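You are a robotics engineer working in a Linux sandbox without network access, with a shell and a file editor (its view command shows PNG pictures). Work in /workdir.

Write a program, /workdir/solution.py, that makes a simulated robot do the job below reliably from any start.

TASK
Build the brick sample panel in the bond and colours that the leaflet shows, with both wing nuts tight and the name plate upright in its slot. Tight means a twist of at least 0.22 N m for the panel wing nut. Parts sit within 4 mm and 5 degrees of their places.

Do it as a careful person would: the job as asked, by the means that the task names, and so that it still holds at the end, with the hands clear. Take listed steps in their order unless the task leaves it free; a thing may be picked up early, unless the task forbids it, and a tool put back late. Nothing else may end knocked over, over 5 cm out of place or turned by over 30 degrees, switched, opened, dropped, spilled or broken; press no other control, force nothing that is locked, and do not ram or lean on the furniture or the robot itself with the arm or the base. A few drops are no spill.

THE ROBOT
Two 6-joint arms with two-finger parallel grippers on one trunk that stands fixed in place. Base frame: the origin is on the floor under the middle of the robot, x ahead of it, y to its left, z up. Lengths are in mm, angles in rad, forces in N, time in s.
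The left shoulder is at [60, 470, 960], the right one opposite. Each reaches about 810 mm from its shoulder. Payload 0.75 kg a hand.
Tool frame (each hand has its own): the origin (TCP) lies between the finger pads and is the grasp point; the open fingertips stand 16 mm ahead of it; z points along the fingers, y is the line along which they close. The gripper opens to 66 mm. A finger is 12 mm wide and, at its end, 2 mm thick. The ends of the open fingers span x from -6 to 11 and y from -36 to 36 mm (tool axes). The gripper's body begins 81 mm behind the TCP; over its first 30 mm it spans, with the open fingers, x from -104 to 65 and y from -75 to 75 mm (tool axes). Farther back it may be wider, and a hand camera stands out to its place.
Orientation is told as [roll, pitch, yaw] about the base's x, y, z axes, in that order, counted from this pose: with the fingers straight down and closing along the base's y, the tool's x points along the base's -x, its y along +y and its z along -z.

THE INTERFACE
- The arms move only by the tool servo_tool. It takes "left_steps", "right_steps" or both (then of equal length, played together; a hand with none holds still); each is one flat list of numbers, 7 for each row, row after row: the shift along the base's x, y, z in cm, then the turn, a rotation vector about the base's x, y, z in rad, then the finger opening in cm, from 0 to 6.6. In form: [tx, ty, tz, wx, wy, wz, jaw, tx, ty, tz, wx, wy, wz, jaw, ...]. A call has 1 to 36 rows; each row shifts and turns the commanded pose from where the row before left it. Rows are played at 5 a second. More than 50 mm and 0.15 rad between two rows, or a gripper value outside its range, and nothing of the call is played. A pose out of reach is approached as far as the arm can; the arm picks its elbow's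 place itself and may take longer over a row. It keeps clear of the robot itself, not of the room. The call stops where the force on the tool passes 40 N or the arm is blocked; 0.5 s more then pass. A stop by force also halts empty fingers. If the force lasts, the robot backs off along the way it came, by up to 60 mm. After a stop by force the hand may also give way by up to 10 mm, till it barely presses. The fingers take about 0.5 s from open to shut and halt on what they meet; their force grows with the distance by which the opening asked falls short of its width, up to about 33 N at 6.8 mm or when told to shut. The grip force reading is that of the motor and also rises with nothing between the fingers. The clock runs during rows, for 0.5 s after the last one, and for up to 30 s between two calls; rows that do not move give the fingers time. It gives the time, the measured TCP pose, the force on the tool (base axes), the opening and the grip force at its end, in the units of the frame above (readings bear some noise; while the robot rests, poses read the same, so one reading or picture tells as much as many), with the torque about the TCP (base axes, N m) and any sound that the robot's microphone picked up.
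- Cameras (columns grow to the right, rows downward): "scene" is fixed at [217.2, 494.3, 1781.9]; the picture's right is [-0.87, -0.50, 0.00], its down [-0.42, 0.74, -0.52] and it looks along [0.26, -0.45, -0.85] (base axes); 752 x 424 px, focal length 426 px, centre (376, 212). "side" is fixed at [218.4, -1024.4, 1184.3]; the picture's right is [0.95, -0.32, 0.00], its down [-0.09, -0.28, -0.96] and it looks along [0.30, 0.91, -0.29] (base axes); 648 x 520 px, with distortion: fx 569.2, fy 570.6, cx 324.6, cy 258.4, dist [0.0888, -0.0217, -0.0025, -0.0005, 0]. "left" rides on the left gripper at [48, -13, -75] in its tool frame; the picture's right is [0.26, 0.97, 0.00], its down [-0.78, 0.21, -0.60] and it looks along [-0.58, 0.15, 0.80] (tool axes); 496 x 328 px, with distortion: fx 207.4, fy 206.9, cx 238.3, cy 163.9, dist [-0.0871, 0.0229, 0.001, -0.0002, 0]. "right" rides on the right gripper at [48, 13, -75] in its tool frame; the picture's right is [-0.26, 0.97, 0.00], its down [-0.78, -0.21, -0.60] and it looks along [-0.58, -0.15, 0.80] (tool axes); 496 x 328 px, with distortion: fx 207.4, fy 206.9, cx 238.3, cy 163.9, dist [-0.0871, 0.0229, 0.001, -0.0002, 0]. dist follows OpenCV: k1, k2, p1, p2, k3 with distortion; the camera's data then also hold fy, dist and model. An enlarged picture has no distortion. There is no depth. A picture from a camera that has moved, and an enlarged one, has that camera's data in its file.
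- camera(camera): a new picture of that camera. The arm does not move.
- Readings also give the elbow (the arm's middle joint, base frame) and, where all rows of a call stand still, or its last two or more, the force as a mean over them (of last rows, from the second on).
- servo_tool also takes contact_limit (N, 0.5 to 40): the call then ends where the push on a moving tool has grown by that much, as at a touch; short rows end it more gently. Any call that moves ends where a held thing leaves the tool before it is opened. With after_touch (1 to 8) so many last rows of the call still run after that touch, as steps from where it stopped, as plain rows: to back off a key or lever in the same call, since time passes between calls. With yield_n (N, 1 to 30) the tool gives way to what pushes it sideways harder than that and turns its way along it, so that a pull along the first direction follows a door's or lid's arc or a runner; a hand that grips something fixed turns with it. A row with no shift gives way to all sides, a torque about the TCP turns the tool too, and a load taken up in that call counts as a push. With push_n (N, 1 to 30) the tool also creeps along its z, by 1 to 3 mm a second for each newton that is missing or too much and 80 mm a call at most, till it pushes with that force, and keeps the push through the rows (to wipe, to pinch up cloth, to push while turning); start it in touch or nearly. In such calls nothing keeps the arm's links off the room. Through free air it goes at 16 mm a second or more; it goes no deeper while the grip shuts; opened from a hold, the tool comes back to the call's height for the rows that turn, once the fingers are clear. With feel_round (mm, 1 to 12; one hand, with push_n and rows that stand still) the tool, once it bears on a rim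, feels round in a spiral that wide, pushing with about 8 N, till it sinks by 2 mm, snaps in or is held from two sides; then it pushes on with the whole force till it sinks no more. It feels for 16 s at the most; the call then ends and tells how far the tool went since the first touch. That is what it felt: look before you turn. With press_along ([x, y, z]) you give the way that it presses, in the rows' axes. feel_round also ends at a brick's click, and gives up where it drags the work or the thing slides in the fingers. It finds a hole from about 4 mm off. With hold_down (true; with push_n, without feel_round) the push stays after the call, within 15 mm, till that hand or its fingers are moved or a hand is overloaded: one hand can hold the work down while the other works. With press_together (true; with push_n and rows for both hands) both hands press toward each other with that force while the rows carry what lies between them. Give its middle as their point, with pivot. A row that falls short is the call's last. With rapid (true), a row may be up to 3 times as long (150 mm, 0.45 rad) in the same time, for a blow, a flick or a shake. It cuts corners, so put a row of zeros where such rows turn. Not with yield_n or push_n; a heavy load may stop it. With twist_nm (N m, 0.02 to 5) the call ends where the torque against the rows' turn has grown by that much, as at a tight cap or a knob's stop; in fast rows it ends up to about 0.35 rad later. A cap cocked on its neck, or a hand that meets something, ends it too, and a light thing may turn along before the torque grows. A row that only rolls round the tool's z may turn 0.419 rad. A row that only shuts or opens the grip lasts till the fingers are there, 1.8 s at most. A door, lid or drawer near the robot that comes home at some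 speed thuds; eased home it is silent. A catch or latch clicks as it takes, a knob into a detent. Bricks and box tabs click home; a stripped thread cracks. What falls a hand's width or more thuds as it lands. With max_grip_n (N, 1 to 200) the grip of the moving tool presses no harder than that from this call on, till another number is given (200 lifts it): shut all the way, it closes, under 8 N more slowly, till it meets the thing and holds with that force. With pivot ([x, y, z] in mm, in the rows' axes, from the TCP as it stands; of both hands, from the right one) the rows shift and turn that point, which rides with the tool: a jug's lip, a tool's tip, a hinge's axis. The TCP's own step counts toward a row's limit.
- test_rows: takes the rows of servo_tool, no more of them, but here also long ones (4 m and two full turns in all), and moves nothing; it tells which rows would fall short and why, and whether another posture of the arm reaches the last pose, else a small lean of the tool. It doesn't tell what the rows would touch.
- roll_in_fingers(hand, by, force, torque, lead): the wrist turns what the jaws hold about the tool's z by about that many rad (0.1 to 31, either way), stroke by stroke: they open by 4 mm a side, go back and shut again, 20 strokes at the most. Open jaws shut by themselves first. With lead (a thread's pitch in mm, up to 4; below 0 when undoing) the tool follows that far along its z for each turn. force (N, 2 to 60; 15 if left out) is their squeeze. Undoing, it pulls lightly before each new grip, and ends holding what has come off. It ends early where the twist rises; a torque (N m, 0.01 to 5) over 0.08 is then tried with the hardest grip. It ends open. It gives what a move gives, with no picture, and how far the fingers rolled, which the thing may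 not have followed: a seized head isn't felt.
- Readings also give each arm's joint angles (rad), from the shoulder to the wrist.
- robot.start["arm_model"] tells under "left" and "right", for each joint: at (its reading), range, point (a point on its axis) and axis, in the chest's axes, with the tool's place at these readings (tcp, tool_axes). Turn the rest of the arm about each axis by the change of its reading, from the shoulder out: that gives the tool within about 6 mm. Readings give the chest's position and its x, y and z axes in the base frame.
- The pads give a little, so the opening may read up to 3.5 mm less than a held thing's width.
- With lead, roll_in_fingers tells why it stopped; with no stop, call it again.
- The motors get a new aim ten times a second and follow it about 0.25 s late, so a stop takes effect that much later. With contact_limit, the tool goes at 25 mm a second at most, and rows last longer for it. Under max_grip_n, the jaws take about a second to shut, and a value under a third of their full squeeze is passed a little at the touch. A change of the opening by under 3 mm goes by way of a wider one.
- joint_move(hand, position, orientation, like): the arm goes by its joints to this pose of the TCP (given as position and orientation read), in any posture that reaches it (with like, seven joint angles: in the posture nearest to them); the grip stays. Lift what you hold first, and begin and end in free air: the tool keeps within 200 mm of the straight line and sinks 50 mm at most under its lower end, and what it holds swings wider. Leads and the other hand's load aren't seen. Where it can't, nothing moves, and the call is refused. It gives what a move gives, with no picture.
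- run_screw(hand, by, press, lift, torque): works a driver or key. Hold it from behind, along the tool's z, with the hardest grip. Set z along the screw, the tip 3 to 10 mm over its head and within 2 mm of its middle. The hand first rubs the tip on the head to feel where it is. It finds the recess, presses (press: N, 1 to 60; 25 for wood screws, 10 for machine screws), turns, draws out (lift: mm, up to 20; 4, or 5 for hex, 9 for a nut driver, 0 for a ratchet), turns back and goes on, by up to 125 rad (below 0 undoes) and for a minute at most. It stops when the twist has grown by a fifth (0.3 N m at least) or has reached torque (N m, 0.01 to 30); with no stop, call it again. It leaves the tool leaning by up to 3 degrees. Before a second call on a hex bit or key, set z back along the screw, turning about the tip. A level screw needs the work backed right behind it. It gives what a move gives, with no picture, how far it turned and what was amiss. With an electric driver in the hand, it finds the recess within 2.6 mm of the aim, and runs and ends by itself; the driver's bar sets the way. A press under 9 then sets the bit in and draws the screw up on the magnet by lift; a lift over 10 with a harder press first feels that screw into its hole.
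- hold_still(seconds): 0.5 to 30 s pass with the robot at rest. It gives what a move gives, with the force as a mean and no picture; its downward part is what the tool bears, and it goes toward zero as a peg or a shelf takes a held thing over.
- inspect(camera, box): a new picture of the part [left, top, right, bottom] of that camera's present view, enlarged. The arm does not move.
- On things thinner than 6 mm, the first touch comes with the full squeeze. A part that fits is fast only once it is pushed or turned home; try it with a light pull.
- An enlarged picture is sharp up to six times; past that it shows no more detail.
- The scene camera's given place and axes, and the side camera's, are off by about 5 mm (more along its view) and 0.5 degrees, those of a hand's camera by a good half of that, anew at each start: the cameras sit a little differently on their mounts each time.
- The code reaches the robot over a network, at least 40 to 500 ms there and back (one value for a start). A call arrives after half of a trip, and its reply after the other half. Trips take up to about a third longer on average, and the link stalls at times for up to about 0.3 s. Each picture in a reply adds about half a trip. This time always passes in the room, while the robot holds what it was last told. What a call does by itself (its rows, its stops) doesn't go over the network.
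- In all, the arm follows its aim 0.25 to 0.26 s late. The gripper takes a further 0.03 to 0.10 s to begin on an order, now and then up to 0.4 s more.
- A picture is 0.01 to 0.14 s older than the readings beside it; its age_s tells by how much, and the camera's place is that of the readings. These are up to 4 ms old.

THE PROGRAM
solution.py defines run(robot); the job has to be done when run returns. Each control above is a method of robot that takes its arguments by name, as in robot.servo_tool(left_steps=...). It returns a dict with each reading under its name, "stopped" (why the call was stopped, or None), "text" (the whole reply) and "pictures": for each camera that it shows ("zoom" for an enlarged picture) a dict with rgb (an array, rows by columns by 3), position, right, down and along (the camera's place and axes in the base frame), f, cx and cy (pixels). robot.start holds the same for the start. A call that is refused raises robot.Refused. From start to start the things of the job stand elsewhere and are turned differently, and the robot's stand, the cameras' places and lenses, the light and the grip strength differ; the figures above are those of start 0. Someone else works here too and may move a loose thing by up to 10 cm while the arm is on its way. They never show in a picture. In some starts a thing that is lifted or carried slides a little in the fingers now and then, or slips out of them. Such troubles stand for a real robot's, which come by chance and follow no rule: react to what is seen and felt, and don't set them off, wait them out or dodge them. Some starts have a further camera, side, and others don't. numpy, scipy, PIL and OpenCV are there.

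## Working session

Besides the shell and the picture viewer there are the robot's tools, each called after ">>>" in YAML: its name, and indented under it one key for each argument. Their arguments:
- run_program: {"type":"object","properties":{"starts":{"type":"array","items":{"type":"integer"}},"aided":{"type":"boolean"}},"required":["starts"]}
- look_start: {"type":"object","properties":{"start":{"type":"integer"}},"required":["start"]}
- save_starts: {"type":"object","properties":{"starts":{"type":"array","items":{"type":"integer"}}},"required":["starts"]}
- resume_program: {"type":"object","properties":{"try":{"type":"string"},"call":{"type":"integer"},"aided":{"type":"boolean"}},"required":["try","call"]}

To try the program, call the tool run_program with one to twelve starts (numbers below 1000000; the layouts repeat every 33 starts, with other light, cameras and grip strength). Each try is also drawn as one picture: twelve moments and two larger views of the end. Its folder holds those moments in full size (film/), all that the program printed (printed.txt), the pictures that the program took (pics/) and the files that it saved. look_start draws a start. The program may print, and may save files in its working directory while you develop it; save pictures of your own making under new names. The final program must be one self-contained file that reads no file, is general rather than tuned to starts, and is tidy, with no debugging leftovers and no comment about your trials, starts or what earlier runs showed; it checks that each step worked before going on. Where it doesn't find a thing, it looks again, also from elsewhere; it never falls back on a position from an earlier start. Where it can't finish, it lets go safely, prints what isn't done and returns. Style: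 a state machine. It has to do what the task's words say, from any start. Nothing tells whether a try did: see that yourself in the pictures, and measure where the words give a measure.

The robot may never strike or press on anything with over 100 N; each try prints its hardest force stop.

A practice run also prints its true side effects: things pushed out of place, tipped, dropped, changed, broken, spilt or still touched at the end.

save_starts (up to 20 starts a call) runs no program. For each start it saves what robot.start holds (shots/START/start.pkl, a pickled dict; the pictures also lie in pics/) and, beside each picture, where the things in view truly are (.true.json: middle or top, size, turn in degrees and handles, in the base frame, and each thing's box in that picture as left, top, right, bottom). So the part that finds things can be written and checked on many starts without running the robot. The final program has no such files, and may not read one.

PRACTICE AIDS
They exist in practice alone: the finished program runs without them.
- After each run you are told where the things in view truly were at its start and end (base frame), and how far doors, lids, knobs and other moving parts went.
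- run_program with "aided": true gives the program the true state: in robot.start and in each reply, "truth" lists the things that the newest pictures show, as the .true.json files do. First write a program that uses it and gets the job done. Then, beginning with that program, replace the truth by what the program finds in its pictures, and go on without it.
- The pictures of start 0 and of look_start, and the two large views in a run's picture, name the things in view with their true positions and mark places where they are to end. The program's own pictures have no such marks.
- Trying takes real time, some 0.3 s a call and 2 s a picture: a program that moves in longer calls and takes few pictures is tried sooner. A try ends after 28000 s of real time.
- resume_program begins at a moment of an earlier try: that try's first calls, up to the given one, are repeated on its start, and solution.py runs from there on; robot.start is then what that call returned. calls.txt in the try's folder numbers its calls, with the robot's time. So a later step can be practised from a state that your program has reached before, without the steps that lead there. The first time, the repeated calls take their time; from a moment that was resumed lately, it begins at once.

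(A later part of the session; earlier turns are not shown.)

```bash
cd /workdir; cat src/50_hand.py src/60_moves.py
```

```text
# An arm with its gripper
ARM_DOUBT=DEG*np.r_[1.1,0.7,0.9,2.5,1.6,3.5,0.03,0.08,0.3,0.4,0.4,0.25,0.25,0.25]
POSTURE_DOUBT=DEG*np.array([0.07,0.09,0.11,0.2,0.2,0.25])
OPEN=66.
DROOP=np.array([0,0.0029,0.0011,0.01,0.008,0.008])
SAG=np.array([0,0.006,0.005,0.025,0.012,0.02])
STICKING=np.array([0.0021,0.002,0.0015,0.0025,0.004,0.002])
STICKING_PER_NM=np.array([0,0.0018,0.0013,0.005,0.002,0])
JOINT_MARGIN=np.array([0,0.03,0.09,0.1,0.1,0.1])
LEVERS,TURN_COSTS=np.array([700,700,500,250,280,200]),np.array([600,600,450,270,270,250])
LIMBS=np.vstack([np.linspace([1,0,0],[0,1,0],5)[2:],np.linspace([0,1,0],[0,0,1],9)[1:]])
def room_between(balls,others):
    """The least distance between two sets of balls."""
    squares=(balls[:,:3]**2).sum(1)[:,None]+(others[:,:3]**2).sum(1)-2*balls[:,:3]@others[:,:3].T
    return (np.sqrt(np.abs(squares))-balls[:,3:]-others[:,3]).min()

class Hand:
    """Moves are given as true tool poses; the joints' errors and their friction are allowed for here."""
    def __init__(self,world,name):
        self.world,self.name,self.side=world,name,SIDE[name]
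        self.stand=Body(world,'stand',np.eye(4),doubt_of(1,0.08)); self.stand.offset=frame(p=shoulder(self.side))
        self.slot=world.reserve(np.r_[ARM_DOUBT,POSTURE_DOUBT])
        self.camera=Body(world,'camera',camera_mount(self.side),doubt_of(2.7,0.28),self)
        self.fingers=[Body(world,'finger '+sign,np.eye(4),None,self) for sign in '-+']; self.body=Body(world,'gripper',np.eye(4),None,self)
        self.load,self.jaw,self.aim,self.seen_at=0.,OPEN,self.q,self.q
        self.lag=np.tile([0.,1.,1.,1.],(6,1)); self.lag_cov=np.tile(np.diag([0.002,0.2,0.3,0.2])**2,(6,1,1)); self.known=None
    def reading(self,key): return self.world.readings[self.name+'_'+key]
    @property
    def q(self): return np.delete(np.array(self.reading('joint angles'),float),2)
    @property
    def wrist(self): return 1 if self.reading('joint angles')[5]>0 else -1
    @property
    def gap(self): return self.reading('finger_gap')
    @property
    def held(self): return next((thing for thing in self.world.things if thing.parent is self),None)
    def free(self): return self.held is None and abs(self.gap-self.jaw)<1
    def error_terms(self,q):
        """The joints' errors are offsets, give under load, play and a part that changes with the posture."""
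        torque=gravity(self.side,q,self.load)
        return np.hstack([np.eye(6),np.diag(torque-[0,7.5,3.8,0,0,0])[:,1:],np.diag(np.tanh(torque/0.05))[:,3:],np.eye(6)])
    def pose_at(self,q):
        return self.stand.pose@shifted(chain(self.side,q+self.error_terms(q)@self.world.mean[self.slot])[0],-shoulder(self.side))
    @property
    def pose(self):
        key=(self.world.readings['time'],self.load,self.world.mean[self.stand.slot.start:self.slot.stop].tobytes())
        if self.known is None or self.known[0]!=key: self.known=key,self.pose_at(self.q)
        return self.known[1]
    def jacobian(self):
        terms=self.error_terms(self.q); _,directions,points=chain(self.side,self.q+terms@self.world.mean[self.slot])
        J=self.stand.jacobian(); J[:,self.slot]=np.hstack([np.cross(points,directions),directions]).T@terms
        return J
    def drift(self):
        """Lets the part of the errors that changes with the posture fade after a move."""
        moved=np.abs(self.q-self.seen_at).max(); keep=np.exp(-moved/0.3); self.seen_at=self.q
        self.world.forget(slice(self.slot.stop-6,self.slot.stop),keep,np.sqrt(POSTURE_DOUBT**2*(1-keep**2)+(0.04*DEG)**2*(moved>0)))
    def parts(self):
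        for finger,k in zip(self.fingers,(-1,1)): finger.offset=frame(p=k*self.gap/2*EY)
        points=chain(self.side,self.q)[2]
        limbs=[Body(self.world,'limb',frame(axes(b-a,np.cross(b-a,EZ)+1e-6*EY),a)) for a,b in (points[1:3],points[2:4])]
        return self.fingers+[self.body]+limbs
    def joints_for(self,T):
        """The joint readings at which the tool is truly at T, or None if it cannot get there."""
        nominal=shifted(inverse(self.stand.pose)@T,shoulder(self.side)); exact=joint_angles(self.side,nominal,self.wrist)
        if np.isnan(exact).any(): return None
        q=exact-self.error_terms(exact)@self.world.mean[self.slot]; q=exact-self.error_terms(q)@self.world.mean[self.slot]
        return q if self.allows(q) else None
    def allows(self,q,margin=0): return (q>JOINT_LOW[self.wrist]+margin).all() and (q<JOINT_HIGH[self.wrist]-margin).all()
    def filling(self,gap=None,bare=False):
        """A function from the joint readings to balls (x, y, z, radius) that fill the arm and, unless bare, what it holds."""
        held=None if bare else self.held; gap=self.gap if held is not None else self.jaw if gap is None else gap
        own=[self.body.shape.balls]+[finger.shape.balls+[0,k*gap/2,0,0] for finger,k in zip(self.fingers,(-1,1))]
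        if held is not None: own.append(np.column_stack([apply(held.local,held.shape.balls[:,:3]),held.shape.balls[:,3]]))
        own=np.vstack(own); radii=np.r_[own[:,3],np.full(len(LIMBS),35)]; errors=self.error_terms(self.q)@self.world.mean[self.slot]
        def balls(q):
            T,_,points=chain(self.side,q+errors)
            return np.column_stack([np.vstack([apply(T,own[:,:3]),LIMBS@points[1:4]]),radii]).astype(np.float32)
        return balls
    def clearance(self,gap=None,ignore=(),alone=False):
        """A function from the joint readings to the room around the arm; alone leaves out the other arm and what is held."""
        planes,balls=self.world.obstacles(self,ignore),self.filling(gap,alone); other=self.other.filling()(self.other.q)
        normals,offsets=planes[:,:,:3].transpose(1,0,2).reshape(-1,3),planes[:,:,3].T.reshape(-1,1)
        def room(q):
            own=balls(q); outside=(normals@own[:,:3].T+offsets).reshape(MOST_PLANES,-1,len(own)).max(0)
            return min((outside-own[:,3]).min(),np.inf if alone else room_between(own,other))
        return room
    def room_at(self,poses,gap,ignore=(),margin=1.):
        """The least room around the bare arm at these tool poses; -inf if one is not well within reach."""
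        qs=[]
        for T in poses:
            q=self.joints_for(T)
            if q is None or not self.allows(q,margin*JOINT_MARGIN) or qs and np.abs(q-qs[-1]).max()>2: return -np.inf
            qs.append(q)
        return min(map(self.clearance(gap,ignore,True),qs))
    @property
    def other(self): return self.world.hands['right' if self.side>0 else 'left']
    def lag_terms(self,q):
        """What makes a joint trail its aim: an offset, the arm's weight, the load and the friction."""
        own,loaded=gravity(self.side,q,0),gravity(self.side,q,self.load)
        return np.column_stack([np.ones(6),-DROOP*own,-SAG*(loaded-own),STICKING+STICKING_PER_NM*np.abs(loaded)])
    def friction(self,q):
        """How far each joint's aim must lead it: a part that holds the weight and a part for the direction."""
        terms=self.lag_terms(q)*self.lag; return terms[:,:3].sum(1),terms[:,3]
    def aims(self,qs):
        """The aims that take the joints through these readings against their friction, and the joints' last directions."""
        aims,last,direction=[],self.q,None
        for q in qs:
            hold,stick=self.friction(q)
            if direction is None: direction=np.clip((self.aim-last-hold)/stick,-0.5,0.5)
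            moving=np.abs(q-last)>0.0012; direction=np.where(moving,np.sign(q-last),direction)
            if not aims: aims.append(last+hold+0.8*direction*stick)
            last=np.where(moving,q,last); aims.append(last+hold+direction*stick)
        return aims,direction
    def rows(self,aims,jaws):
        rows,A=[],chain(self.side,self.aim)[0]
        for aim,jaw in zip(aims,jaws):
            B=chain(self.side,aim)[0]; d=difference(A,B); count=int(max(1,np.ceil(norm(d[:3])/49.5),np.ceil(norm(d[3:])/0.149))); A=B
            rows+=[[float(v) for v in np.r_[d[:3]/10/count,d[3:]/count,np.clip(jaw,0,OPEN)/10]]]*count
        return rows
    def send(self,aims,jaws,**options):
        """Plays aims; returns why the robot stopped or fell short, or None."""
        rows=self.rows(aims,jaws); self.aim,self.jaw=aims[-1],jaws[-1]
        for first in range(0,len(rows),36):
            reply=self.world.call('servo_tool',**{self.name+'_steps':sum(rows[first:first+36],[])},**options)
            why=reply['stopped'] or next((key for key in reply if 'out of reach' in key),None)
            if why:
                self.aim=self.q; return why
        return None
    def play(self,qs,jaw=None,touch=False,**options):
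        """Takes the joints through these readings; unless the tool is to touch something, the result teaches the friction."""
        start=self.q; aims,direction=self.aims(qs); jaws=np.broadcast_to(self.jaw if jaw is None else jaw,len(qs))
        why=self.send(aims,np.r_[self.jaw if np.ndim(jaw) else jaws[0],jaws],**options)
        dbg.played(self,start,qs,direction,touch,why)
        if not why and not touch: self.learn_friction(start,direction)
        return why
    def learn_friction(self,start,direction):
        terms=self.lag_terms(self.q); terms[:,3]*=direction; miss=self.aim-self.q-(terms*self.lag).sum(1)
        self.lag_cov+=np.diag([0.0004+0.001*min(1,np.abs(self.q-start).max()),0.005,0.01,0.01])**2
        for j in np.nonzero(np.abs(direction)==1)[0]:
            if abs(self.q[j]-start[j])>0.001 or miss[j]*direction[j]>0:
                P=self.lag_cov[j]; gain=P@terms[j]/(terms[j]@P@terms[j]+0.002**2)
                self.lag[j]+=gain*np.clip(miss[j],-0.012,0.012); self.lag_cov[j]=P-np.outer(gain,terms[j]@P)
    def path(self,poses,step=30,turn=0.12):
        """Joint readings along straight lines through these poses."""
        qs,A=[self.q],self.pose
        for B in poses:
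            for T in between(A,B,step,turn):
                q=self.joints_for(T)
                if q is None or np.abs(q-qs[-1]).max()>1.5: raise Trouble(f'the {self.name} hand cannot reach a pose')
                qs+=list(np.linspace(qs[-1],q,int(np.abs(q-qs[-1]).max()/0.2)+2)[1:])
            A=B
        return qs[1:]
    def move(self,*poses,step=30,turn=0.12,**options): return self.play(self.path(poses,step,turn),**options)
    def sweep(self,corners,step):
        """Rows along straight lines in joint space, with a soft start and end."""
        marks=[0.]
        for a,b in zip(corners,corners[1:]):
            shift,turn=2*norm(difference(chain(self.side,0.75*a+0.25*b)[0],chain(self.side,0.25*a+0.75*b)[0]).reshape(2,3))
            marks.append(marks[-1]+max(np.abs(b-a).max()/0.17,shift/step,turn/0.135,1e-3))
        t=np.cumsum(np.r_[0.5,np.ones(int(marks[-1])),0.5]); t*=marks[-1]/t[-1]
        return list(np.column_stack([np.interp(t,marks,angles) for angles in np.array(corners).T]))
    def waypoints(self,start,goal):
        """Postures beside both ends, and then along the direct way with the tool raised, drawn back or moved toward its home."""
        for q,x,y,z,size in itertools.product((start,goal),(-1,0),(-1,0,1),(0,1),(45,120)):
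            if x or y or z: yield self.joints_for(shifted(self.pose_at(q),size*np.array([x,y,z])))
        random=np.random.default_rng(1)
        while True:
            T=self.pose_at(start+(goal-start)*np.clip(random.uniform(-0.4,1.4),0,1)); size=25+330*random.random()**2
            shift=random.uniform([-0.9,-0.6,-0.2],[0.3,0.6,1])*size+random.choice([0,0,random.random()])*(home(self)-T)[:3,3]
            yield self.joints_for(shifted(T,shift) if random.random()<0.85 else back(T,size))
    def route(self,goal,gap=None,ignore=()):
        """The corners of a short clear way to these joint readings, or None. Near its ends it may be as tight as they are."""
        room=self.clearance(gap,ignore); ends=[(chain(self.side,q)[0][:3,3],room(q)) for q in (self.q,goal)]
        def spare(q):
            here=chain(self.side,q)[0][:3,3]
            return room(q)-min(22,*(tight-2+0.15*math.dist(here,tip) for tip,tight in ends))
        def clear(a,b):
            length,unseen=np.abs(b-a)@LEVERS,[(0.,1.)]
            for low,high in unseen:
                if (high-low)*length>10:
                    middle=(low+high)/2; left=spare(a+(b-a)*middle); sure=(left+2)/length
                    if left<0: return False
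                    unseen+=[(low,middle-sure),(middle+sure,high)]
            return True
        if clear(self.q,goal): return [self.q,goal]
        nodes,checked,waypoints=[self.q,goal],{(0,1):False},self.waypoints(self.q,goal)
        for count in (60,200):
            nodes+=[q for q in itertools.islice(waypoints,count) if q is not None and spare(q)>0]
            costs=cdist(nodes*TURN_COSTS[None],nodes*TURN_COSTS[None])+60
            for leg in (leg for leg in checked if not checked[leg]): costs[leg]=costs[leg[::-1]]=0
            for _ in range(5*count):
                before,way=dijkstra(costs,indices=1,return_predecessors=True)[1],[0]
                if before[0]<0: break
                while way[-1]!=1: way.append(before[way[-1]])
                for leg in zip(way,way[1:]):
                    if leg not in checked: checked[leg]=clear(nodes[leg[0]],nodes[leg[1]])
                    if not checked[leg]:
                        costs[leg]=costs[leg[::-1]]=0; break
                else: return [nodes[number] for number in way]
        return None
    def travel(self,T,jaw=None,step=45,ignore=()):
        """Goes to a pose by a clear way; if there is none, the other hand, unless it holds something, goes home first."""
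        goal=self.joints_for(T)
        if goal is None: raise Trouble(f'the {self.name} hand cannot reach a pose')
        corners=self.route(goal,jaw,ignore)
        if corners is None and self.other.held is None and not at_home(self.other):
            self.other.follow(self.other.route(self.other.joints_for(home(self.other))),None,step); corners=self.route(goal,jaw,ignore)
        self.follow(corners,jaw,step)
    def follow(self,corners,jaw,step):
        if corners is None: raise Trouble(f'the {self.name} hand finds no clear way')
        why=self.play(self.sweep(corners,step),jaw)
        if why: raise Trouble(why)
    def settle(self,target,points=((0,0,0),),tolerance=1.,tries=4):
        """Corrects the tool till these points of its frame lie within tolerance of where the target pose has them."""
        for _ in range(tries):
            if (np.abs(apply(self.pose,points)-apply(target,points))<=tolerance).all(): return True
            self.move(target)
        return (np.abs(apply(self.pose,points)-apply(target,points))<=tolerance).all()
    def grip(self,jaw,rows=1,**options): return self.send([self.aim]*rows,[jaw]*rows,**options)
    def rest(self):
        """Puts the aims where they press on nothing."""
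        return self.send([self.q+self.friction(self.q)[0]],[self.jaw])
    def take_over(self):
        """Makes the robot's commanded pose known, by a joint move to where the tool is."""
        self.aim=self.q; T=chain(self.side,self.aim)[0]; angles=Rotation.from_matrix(T[:3,:3]@DOWN).as_euler('xyz')
        self.world.call('joint_move',hand=self.name,position=T[:3,3].tolist(),orientation=angles.tolist(),like=self.reading('joint angles'))
# Poses and looks that the skills share
def pointing(azimuth,lean,roll=0.):
    """The tool's axes when it leans from straight down toward an azimuth; without roll it closes level, its camera below."""
    return rz(azimuth)@ry(-lean)@DOWN@rz(roll)
def tool_with(R,local,point):
    """The tool pose with axes R that has this point of the tool's frame at a point of the base frame."""
    return frame(R,point-R@np.array(local,float))
def back(T,distance): return T@frame(p=-distance*EZ)
FINGERTIP=np.array([(TIP_X0+TIP_X1)/2,0,TIP_Z])
def shows(hand,T,points):
    """How badly a shut hand at tool pose T sees these points: the share that is hidden or near the picture's rim."""
    lens,eye=hand.world.lenses[hand.name],T@hand.camera.local
    around=(np.reshape(points,(-1,1,3))+np.vstack([10*np.eye(3),-10*np.eye(3)])).reshape(-1,3); rays=around-eye[:3,3]
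    scene=[(finger.shape,T) for finger in hand.fingers]+[(body.shape,body.pose) for body in hand.world.things]
    hidden=cast(scene,eye[:3,3],rays)[0]<1-40/norm(rays)
    return np.mean(hidden|~lens.inside(lens.project(eye,around),20))
def viewpoint(hand,points,wish,keep_off):
    """A clear tool pose with the camera near the place wish and with a free view of these points."""
    random,options,rated,room=np.random.default_rng(2),[],[],hand.clearance(0)
    for _ in range(600):
        eye=wish+random.normal(0,random.uniform(5,60),3); sight=unit(np.reshape(points,(-1,3)).mean(0)-eye)
        R=pointing(np.arctan2(sight[1],sight[0])+random.normal(0,0.5),np.arccos(-sight[2])+random.normal(0,0.5),random.normal(0,0.5)+random.choice([0,1.57,-1.57]))
        T=tool_with(R,hand.camera.local[:3,3],eye)
        q=hand.joints_for(T) if (R@hand.camera.local[:3,2])@sight>0.8 else None
        if q is not None: options.append((norm(eye-wish)/50+0.5*np.abs(q-hand.q).max()+2*max(0,0.35-q[4]),len(options),T,q))
    for cost,_,T,q in sorted(options):
        if rated and cost>min(rated)[0]: break
        cost+=6*shows(hand,T,points)
        if (not rated or cost<min(rated)[0]) and room(q)>25 and not in_the_way(hand,keep_off,q): rated.append((cost,len(rated),T))
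    if not rated: raise Trouble(f'the {hand.name} hand finds no place to look from')
    return min(rated)[2]
def middle_of(thing): return apply(thing.pose,thing.shape.middle)
def home(hand): return frame(pointing(-0.5*hand.side,0.3,-hand.side*np.pi/2+0.5*hand.side),[330,350*hand.side,1030])
def parked(hand):
    """A pose in which the arm hides none of the table from the scene camera."""
    return frame(pointing(-0.8*hand.side,1.,0.6*hand.side),[185,170*hand.side,1035])
def at_home(hand): return norm(hand.pose[:3,3]-home(hand)[:3,3])<20
def in_the_way(hand,postures,q=None):
    own=hand.filling()(hand.q if q is None else q)
    return any(room_between(own,balls)<30 for balls in postures)
def room_needed(hand,poses): return [hand.filling()(q) for q in map(hand.joints_for,poses) if q is not None]
def make_room(hand,poses):
    """Sends the other hand home if it is near these poses."""
    if in_the_way(hand.other,room_needed(hand,poses)): hand.other.travel(home(hand.other))
def watch(hand,points,wish,keep_off):
    """Brings a hand's camera near the place wish, with a free view of these points, unless it is as good as there."""
    if norm(hand.camera.pose[:3,3]-wish)>100 or hand.jaw or shows(hand,hand.pose,points)>0.15 or in_the_way(hand,keep_off):
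        hand.travel(viewpoint(hand,points,wish,keep_off),0)
```

```bash
cd /workdir; cat src/65_handling.py src/68_step.py src/70_slips.py
```

```text
# Picking things up, putting them down and passing them on. A grip is the tool's pose in the thing's frame.
LIFT=70.
MASS={'full':0.42,'half':0.21,'rail':0.25,'plate':0.03,'nut':0.03}
def family(thing): return thing.kind.split()[0]
def top_grip(height,depth,tilt,camera_side,along=0.):
    """A grip that closes across a thing from above, tilted along it."""
    return tool_with(rx(tilt)@rz(-camera_side*np.pi/2)@DOWN,FINGERTIP,np.array([0,along,height-depth]))
def closing_axis(grip): return int(np.argmax(np.abs(grip[:3,1])*[2,1,1]))
def width_in(thing,grip): return (thing.shape.high-thing.shape.low)[closing_axis(grip)]
def skew_of(grip): return np.arccos(min(1,abs(grip[closing_axis(grip),1])))
def pad_cover(thing,grip):
    """The least and the greatest y, in the tool's frame, of what lies of a thing between the pads."""
    grid=np.meshgrid(*(np.linspace(a,b,int((b-a)/1.5)+2) for a,b in zip(thing.shape.low,thing.shape.high)),sparse=True)
    x,y,z=(sum(row[axis]*grid[axis] for axis in range(3))+row[3] for row in inverse(grip)[:3])
    covered=y[(z<TIP_Z+2)&(np.abs(x-FINGERTIP[0])<7.4+0.17*(TIP_Z-z))]
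    return (covered.min(),covered.max()) if len(covered) else (0.,0.)
def jaw_for(thing,grip):
    if skew_of(grip)<4*DEG: return min(OPEN,width_in(thing,grip)+14)
    return min(OPEN,2*np.abs(pad_cover(thing,grip)).max()+8)
def pad_doubt(grip,shift,turn):
    """The doubt of a held thing that may have slid along the pads and turned on them by so much."""
    across=np.arange(3)==closing_axis(grip)
    return doubt_of(np.where(across,0.3,shift),np.where(across,turn,0.7))
def shut_on(hand,thing,grip):
    """Shuts the fingers on a thing, which rides with the hand from now on; the pads square it up as far as friction lets them."""
    hand.grip(0); dbg.state(hand,'shut')
    width,skew=width_in(thing,grip),skew_of(grip)
    if not 0.85*width-2<hand.gap<(width+20*np.sin(skew))/np.cos(skew)+2.5: raise Trouble(f'the {thing.kind} is not between the fingers')
    local=inverse(hand.pose)@thing.pose; normal=local[:3,closing_axis(grip)]*np.sign(local[1,closing_axis(grip)])
    turn=unit(np.cross(normal,EY))*np.arccos(min(1,normal[1])); poses=[]
    far_edge=apply(local,thing.shape.high*[1,0,1]+apply(grip,FINGERTIP)*EY)
    for part in np.linspace(1,0,1 if skew<4*DEG else 2+int(skew/(8*DEG))):
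        held=turned(local,rotation(part*turn),far_edge)
        poses.append(shifted(held,-np.mean(pad_cover(thing,inverse(held)))*EY))
    thing.put(hand.pose@poses[0],pad_doubt(grip,1.2,1.2),hand); hand.load=MASS[family(thing)]
    return poses
def let_go(hand,pose,doubt,parent=None):
    hand.held.put(pose,doubt,parent); hand.load=0.
def room_to_pick(hand,thing,pose,grip,lift=LIFT):
    T=pose@grip; return hand.room_at([T,back(T,30),back(T,60),shifted(T,lift*EZ)],jaw_for(thing,grip),[thing])
def rated_grips(hand,thing,pose,grips):
    """Those of the grips in which a thing can be picked up from a pose, with their costs; the best first."""
    rooms=[room_to_pick(hand,thing,pose,grip) for grip in grips]
    return sorted([(0.5*rank-min(room,2),grip) for rank,(room,grip) in enumerate(zip(rooms,grips)) if room>-4],key=lambda rated:rated[0])
def skew_grip(hand,thing):
    """For a thing that is too far or too hemmed in for a square grip: the least skew one that hooks its far top edge, or None."""
    high,mass=thing.shape.high,MASS[family(thing)]; aside=min(high[1]-6,15/mass)
    def grip_of(v,camera_side):
        tilt,tip,twist,along=v; R=rz(twist)@ry(-tip)@top_grip(0,0,tilt,camera_side)[:3,:3]
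        grip=tool_with(R,FINGERTIP-(8+max(0,high[2]/8-10*tip))*EZ,high*[1,0,1]+along*EY)
        return grip@frame(p=np.mean(pad_cover(thing,grip))*EY)
    def cost(v,camera_side):
        grip=grip_of(v,camera_side); T=thing.pose@grip; beyond=norm(back(T,WRIST_TO_TCP)[:3,3]-shoulder(hand.side))-592
        room=hand.room_at([T,back(T,35)],jaw_for(thing,grip),[thing],0.3) if beyond<8 else -np.inf
        return 0.1*np.arccos(abs(grip[0,1]))/DEG+0.05*mass*abs(v[3])+0.1*abs(v[0])+0.2*max(0,beyond)-np.clip(room,-30,4)
    limits=[(-1.1,1.1),(0,0.95),(-0.5,0.5),(-aside,aside)]
    found=[(differential_evolution(cost,limits,(side,),maxiter=22,popsize=9,seed=1,polish=False),side) for side in (1,-1)]
    best,side=min(found,key=lambda result:result[0].fun); dbg.say('skew',best.x*[57,57,57,1],side,best.fun)
    return grip_of(best.x,side) if best.fun<8 else None
def pick(hand,thing,grip):
    world=hand.world
    def target(distance=0): return back(thing.pose@grip,distance)
    make_room(hand,[target(),target(80)]); dbg.say('pick',thing.kind,hand.name,thing.pose[:3,3],'z',grip[:3,2],'skew',skew_of(grip)/DEG)
    hand.travel(target(60),jaw_for(thing,grip)); confirm(hand,thing); dbg.true(thing,'seen')
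    hand.move(target(30),step=25); world.look(hand.name); hand.settle(target(30),tolerance=1.2)
    hand.move(target(),step=15); hand.settle(target(),tolerance=1.5,tries=1); dbg.say('miss',difference(target(),hand.pose)[:3])
    poses=shut_on(hand,thing,grip); why=hand.move(lifted(hand) if skew_of(grip)<25*DEG else back(hand.pose,60),step=20)
    if why: raise Trouble(why)
    if len(poses)>1:
        views={hand.name:world.picture(hand.name),'scene':world.picture('scene',middle_of(thing),2*thing.shape.high[1]+80)}
        world.locate(thing,[hand.pose@pose for pose in poses],doubt_of((2,2,4),4),views); dbg.true(thing,'skew held'); dbg.say('skew',skew_of(inverse(thing.local))/DEG,thing.match)
def lifted(hand):
    """The tool's pose straight above, or a little nearer where the arm would be stretched too far."""
    toward=unit((shoulder(hand.side)-hand.pose[:3,3])*[1,1,0])
    poses=[shifted(hand.pose,LIFT*EZ+nearer*toward) for nearer in range(0,30,3)]
    return next((T for T in poses if (q:=hand.joints_for(T)) is not None and hand.allows(q,JOINT_MARGIN/2)),poses[-1])
def confirm(hand,thing): hand.world.look(hand.name)
def free_spots(hand,thing):
    """Poses in which a thing would stand on the table clear of all others, those between the arms first."""
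    world=hand.world; planes=world.obstacles(hand,[thing,world.table]); balls=thing.shape.balls
    for x,y in sorted(itertools.product(range(340,560,10),range(-420,421,20)),key=lambda spot:np.hypot(spot[0]-400,spot[1])):
        outside=(planes[:,:,:3]@(balls[:,:3]+[x,y,TABLE_Z]).T+planes[:,:,3:]).max(1)
        if (outside-balls[:,3]).min()>14: yield place(x,y,TABLE_Z)
def can_put(hand,thing,grip,spot):
    return hand.room_at([spot@grip,back(spot@grip,50),shifted(spot@grip,40*EZ)],jaw_for(thing,grip),[thing])>-2
def put_down(hand,spot):
    world,thing=hand.world,hand.held
    def at(height): return shifted(spot,height*EZ)@inverse(thing.local)
    make_room(hand,[at(0),at(80)]); hand.travel(at(25)); thing.loosen(pad_doubt(inverse(thing.local),2,2))
    world.look(hand.name); world.look('scene',spot[:3,3],1.2*thing.shape.high[1]*2+100); dbg.true(thing,'to put')
    hand.settle(at(12),tolerance=1.5,tries=2); hand.move(at(2),at(-2.5),step=6,touch=True)
    jaw=jaw_for(thing,inverse(thing.local)); let_go(hand,place(*thing.pose[:2,3],TABLE_Z,yaw_of(thing.pose)),lying(2,1))
    hand.grip(jaw); hand.move(back(hand.pose,50),step=20,touch=True); world.look(hand.name); dbg.true(thing,'put')
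def set_aside(hand,suits):
    """Puts the held thing down on a free spot, if it can be on one that suits."""
    thing=hand.held; spots=[spot for spot in itertools.islice(free_spots(hand,thing),80) if can_put(hand,thing,inverse(thing.local),spot)]
    if not spots: raise Trouble(f'there is no place to put the {thing.kind} down')
    put_down(hand,next(filter(suits,spots),spots[0]))
def fetch(hand,things,grips,any_grips):
    """Gets one of the things into a hand in one of the grips. If none lies right for that, one is first set down where it does."""
    for _ in range(3):
        ways=[(*rated,thing) for thing in things for rated in rated_grips(hand,thing,thing.pose,grips)]
        if ways:
            _,grip,thing=min(ways,key=lambda way:way[0])
            pick(hand,thing,grip)
            return thing
        giver,thing,grip=way_to_bring(hand.world,things,any_grips); pick(giver,thing,grip)
        set_aside(giver,lambda spot:rated_grips(hand,thing,spot,grips))
        if giver is not hand: giver.travel(home(giver))
    raise Trouble(f'no {things[0].kind} comes within reach of the {hand.name} hand')
def way_to_bring(world,things,any_grips):
    """A hand, one of the things and a grip with which it can be brought to a free spot between the arms."""
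    pairs=sorted(itertools.product(world.hands.values(),things),key=lambda pair:norm(pair[1].pose[:3,3]-shoulder(pair[0].side)))
    for hand,thing in pairs:
        spots=list(itertools.islice(free_spots(hand,thing),3))
        for _,grip in rated_grips(hand,thing,thing.pose,any_grips(hand)):
            if any(can_put(hand,thing,grip,spot) for spot in spots): return hand,thing,grip
    for hand,thing in pairs[:2]:
        grip=skew_grip(hand,thing)
        if grip is not None: return hand,thing,grip
    raise Trouble(f'no {things[0].kind} can be reached')
def hand_over(giver,spot,grip):
    """The giver shows what it holds at the pose spot, and the other hand takes it in this grip."""
    world,taker,thing=giver.world,giver.other,giver.held; given=inverse(thing.local)
    def target(distance=0): return back(thing.pose@grip,distance)
    jaw=jaw_for(thing,grip)+12; taker.travel(back(spot@grip,110),jaw); giver.travel(spot@given); taker.move(target(70)); thing.loosen(pad_doubt(given,2,1.5))
    world.look(giver.name); world.look(taker.name); world.look('scene',middle_of(thing),2*thing.shape.high[1]+60); dbg.true(thing,'shown')
    taker.move(target(35)); world.look(taker.name); taker.settle(target(35),tolerance=1.2)
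    taker.move(target(),step=15); taker.settle(target(),tolerance=1.5,tries=2); dbg.say('miss',difference(target(),taker.pose)[:3]); world.look(giver.name)
    shut_on(taker,thing,grip); giver.load=0.; thing.loosen(doubt_of(0.5,1.2))
    giver.grip(jaw_for(thing,given)+5); giver.move(back(giver.pose,60),step=20); world.look(giver.name); world.look(taker.name); dbg.true(thing,'taken')
# What all steps of the job have in common
def loose(world,kind): return [thing for thing in world.things if thing.kind==kind and thing.parent is None]

class Step:
    """A part is fetched, fitted and checked; one that does not sit right is mended."""
    def __init__(self,world,kind,name):
        self.world,self.kind,self.name=world,kind,name
        self.hand=self.part=None
    def misfit(self):
        """How far the middle of the part is from its place, and how far the part is turned."""
        seat=self.seat(); turn=difference(seat,self.part.pose)[3:]
        return middle_of(self.part)-apply(seat,self.part.shape.middle),turn
# Laying a slip. The panel is too far away to set one down upright: it lands leaning, with its near lower edge
# against the near lip, and the near finger then stands it up.
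SLIP_DEPTH,SLIP_JAW,RAISING_JAW,HOVER=15.,34.,28.,66.
def leaning(seat,lean,x,y=0.,z=0.):
    """A slip's pose when it leans toward the robot and has its near lower edge at x, y, z from its seat."""
    return seat@frame(ry(-lean),(x,y,z))@frame(p=SLIP_THICK/2*EX)
def raising(seat,grip,lean,more):
    """Tool poses and openings with which the near fingertip stands a leaning slip up, while the tool leans more."""
    corner=np.array([TIP_X0 if grip[2,0]>0 else TIP_X1,0,TIP_Z]); _,y,z=apply(grip,corner); poses=[]
    parts=np.array([0,0.1,0.25,0.45,0.65,0.85,1]); jaws=np.interp(parts,[0,0.45],[SLIP_THICK+1,RAISING_JAW])
    for part,jaw in zip(parts,jaws):
        R=(leaning(seat,lean+more*part,0)@grip)[:3,:3]; height=z+(SLIP_HEIGHT-12-z)*part
        point=apply(leaning(seat,lean*(1-part)+2*DEG*part,-10.5),[-SLIP_THICK/2,y,height])
        poses.append(tool_with(R,corner-np.sign(grip[0,1])*jaw/2*EY,point))
    return poses,jaws
def way_to_lay(hand,seat,grip):
    """The least lean at which a slip in this grip can be landed, the lean for coming in, and the tool's further lean."""
    def clear(lean,heights): return hand.room_at([leaning(seat,lean,-9,0,z)@grip for z in heights],SLIP_THICK+4)>5
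    def stands(lean,more):
        steps,_=raising(seat,grip,lean,more)
        return hand.room_at([steps[3],steps[-1],back(steps[-1],35)],SLIP_JAW)>4
    for lean in np.arange(12,49,2)*DEG:
        if clear(lean,[0]) and clear(lean-DEG,[0]):
            high=next((lean+extra for extra in np.arange(0,25,2)*DEG if all(clear(lean+extra*part,[HOVER*part]) for part in (1,0.65,0.3))),None)
            more=next((more for more in np.arange(0,17,4)*DEG if stands(lean,more)),None)
            if high is not None and more is not None: return lean,high,more
    return None
def slip_grips(hand,most=70):
    return [top_grip(SLIP_HEIGHT,SLIP_DEPTH,-hand.side*tilt,-hand.side*camera_side) for tilt in np.arange(0,most+1,10)*DEG for camera_side in (1,-1)]
def grips_to_lay(hand,seat):
    """Grips in which a slip can be laid on its seat, the best first, and the least lean that they need."""
    rated=[]
    for number,grip in enumerate(slip_grips(hand,50)):
        way=way_to_lay(hand,seat,grip)
        if way: rated.append((np.dot(way,[1,0.2,0.2])+0.12*abs(grip[1,2])+4*DEG*(number%2),number,way[0],grip))
    return [grip for *_,grip in sorted(rated)],min([lean for _,_,lean,_ in rated],default=np.inf)
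def course_floor(course): return CHANNEL_FLOOR+course*(SLIP_HEIGHT+WEB)

class SlipStep(Step):
    """A course is laid from the left; each slip is slid against the one before it, and the last comes down along its rod."""
    def __init__(self,world,course,number):
        kinds=COURSES[course]; lengths=[2*shape_of(kind).high[1] for kind in kinds]
        super().__init__(world,kinds[number],f'the {kinds[number]} slip {number+1} of course {course+1}')
        self.z,self.last=course_floor(course),number==len(kinds)-1; self.grip=self.way=None
        self.y,self.toward,self.aside=ROD_Y-4-sum(lengths[:number])-lengths[number]/2,1,4+2*number
        if self.last: self.y,self.toward,self.aside=4-ROD_Y+lengths[number]/2,-1,-2
    def seat(self): return self.world.base.pose@place(0,self.y,self.z)
    def fetch(self):
        things=loose(self.world,self.kind); options=[]
        for hand in self.world.hands.values():
            grips,lean=grips_to_lay(hand,self.seat()); at_hand=any(thing.pose[1,3]*hand.side>0 for thing in things)
            options.append((lean-8*DEG*at_hand,hand.side,hand,grips)); dbg.say(hand.name,'lean',lean/DEG)
        *_,self.hand,grips=min(options)
        self.part=fetch(self.hand,things,grips,slip_grips)
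    def plan(self):
        self.grip=inverse(self.part.local); self.way=way_to_lay(self.hand,self.seat(),self.grip)
        if self.way is None: raise Trouble(f'the {self.kind} slip cannot be laid in this grip')
        dbg.say('lean',np.array(self.way)/DEG)
    def at(self,x,y,z):
        """The tool's pose when the slip's near lower edge is at x, z from the seat and y beyond it."""
        return leaning(self.seat(),np.interp(z,[0,HOVER],self.way[:2]),x,self.toward*y,z)@inverse(self.part.local)
    def edge(self):
        """The x, y and z of both ends of the slip's near lower edge."""
        ends=[[-SLIP_THICK/2,y,0] for y in (self.part.shape.low[1],self.part.shape.high[1])]
        return apply(inverse(self.seat())@self.part.pose,ends).T
    def look(self):
        self.world.look(self.hand.other.name,apply(self.seat(),[-15,0,40]),1.2*FULL); self.world.look(self.hand.name)
    def watch(self,poses):
        middle,end=apply(self.seat(),[-15,0,40]),self.part.shape.high[1]
        points=middle+[[0,y,z] for y in (-end,0,end) for z in (0,60)]
        watch(self.hand.other,points,middle+[-190,-170*self.hand.side,150],room_needed(self.hand,poses))
    def fit(self):
        hand=self.hand; self.plan(); self.watch([self.at(-6,0,z) for z in (0,72,140)])
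        hand.travel(self.at(-8,-max(self.aside,3),HOVER+4)); self.part.loosen(pad_doubt(inverse(self.part.local),2,1.5)); self.look(); dbg.true(self.part,'hover')
        self.plan(); self.enter(); hand.move(self.at(-8,-self.aside,9),step=15,touch=True)
        self.look(); dbg.true(self.part,'low'); dbg.say('edge',self.edge()); self.land(); self.stand_up()
    def enter(self):
        """Lowers the slip beside its neighbour; the last of a course has to find its gap."""
        hand=self.hand
        for attempt in range(4):
            hand.settle(self.at(-8,-max(self.aside,1),HOVER),tolerance=1.2,tries=2)
            if not self.last: return
            hand.move(*(self.at(-8,attempt-self.aside,z) for z in (HOVER-2,SLIP_HEIGHT-18)),step=9,touch=True)
            self.part.loosen(pad_doubt(inverse(self.part.local),1,1.5)); self.world.look(hand.other.name); dbg.say('gap',self.edge())
            if self.edge()[2].max()<SLIP_HEIGHT-7: return
        raise Trouble(f'the {self.kind} slip does not go into its gap')
    def land(self):
        """Sets the near lower edge down in the channel and draws it against the near lip."""
        depth,pull,way_in=4,11,[self.at(-8,3,7)]
        for _ in range(4):
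            self.hand.move(*way_in,self.at(-9,2,1-depth),self.at(-pull,2,-depth),step=4,touch=True)
            x,_,z=self.edge(); dbg.say('landed',self.edge(),depth,pull); dbg.snap(self.world,self.hand.other.name,middle_of(self.part),250); dbg.true(self.part)
            if z.mean()<1.7 and x.max()<-9: return
            if z.mean()<1.7: pull,way_in=pull+1.2,[]
            elif x.min()<-11.5: pull,way_in=pull-1,[self.at(-7,2,4)]
            else: depth,way_in=depth+3,[]
    def stand_up(self):
        hand=self.hand; lean,_,more=self.way; steps,_=raising(self.seat(),inverse(self.part.local),lean,more)
        let_go(hand,self.seat(),doubt_of((2,1.5,1),(0.3,6,0.4)),self.world.base)
        here=hand.pose; ahead=shifted(here,2*here[:3,1]*np.sign(here[0,1]))
        hand.play([hand.joints_for(T) for T in (here,here,ahead,ahead)],[0,24,24,24],touch=True)
        hand.play([hand.joints_for(T) for T in steps[2:]],[RAISING_JAW+1]*5,touch=True)
        hand.move(back(hand.pose,35),step=15,jaw=SLIP_JAW)
    def check(self):
        self.look(); shift,turn=self.misfit(); dbg.true(self.part,'stood'); dbg.say('rel',shift,turn/DEG,self.part.match)
        return (np.abs(shift)<[2.5,3,1.8]).all() and norm(turn)<3.5*DEG and (self.last or shift[1]>-1.8)
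    def mend(self):
        """The far finger tips the slip back between the fingers, and it is lifted a little and landed anew."""
        hand,slip,seat,grip=self.hand,self.part,self.seat(),self.grip; along=self.misfit()[0][1]; lean,_,more=self.way
        behind=tool_with((leaning(seat,lean+more,0)@grip)[:3,:3],FINGERTIP+np.sign(grip[0,1])*21*EY,apply(slip.pose,[17,0,50]))
        held=leaning(seat,lean+4*DEG,-9.5,along); deep=back(held@grip,-7); self.watch([behind,back(behind,60)])
        hand.travel(back(behind,25),42,ignore=[slip]); hand.settle(back(behind,25),tolerance=1.5,tries=2); hand.move(behind,step=10)
        poses=between(behind,deep,4,1); hand.play([hand.joints_for(T) for T in poses],np.linspace(40,24,len(poses)),touch=True)
        hand.move(held@grip,step=4,touch=True); slip.put(hand.pose@inverse(grip),doubt_of(1,1)); shut_on(hand,slip,grip)
        slip.loosen(pad_doubt(grip,2,1.5)); hand.move(self.at(-7,-2,12)); self.look(); dbg.true(slip,'again'); self.land(); self.stand_up()
```

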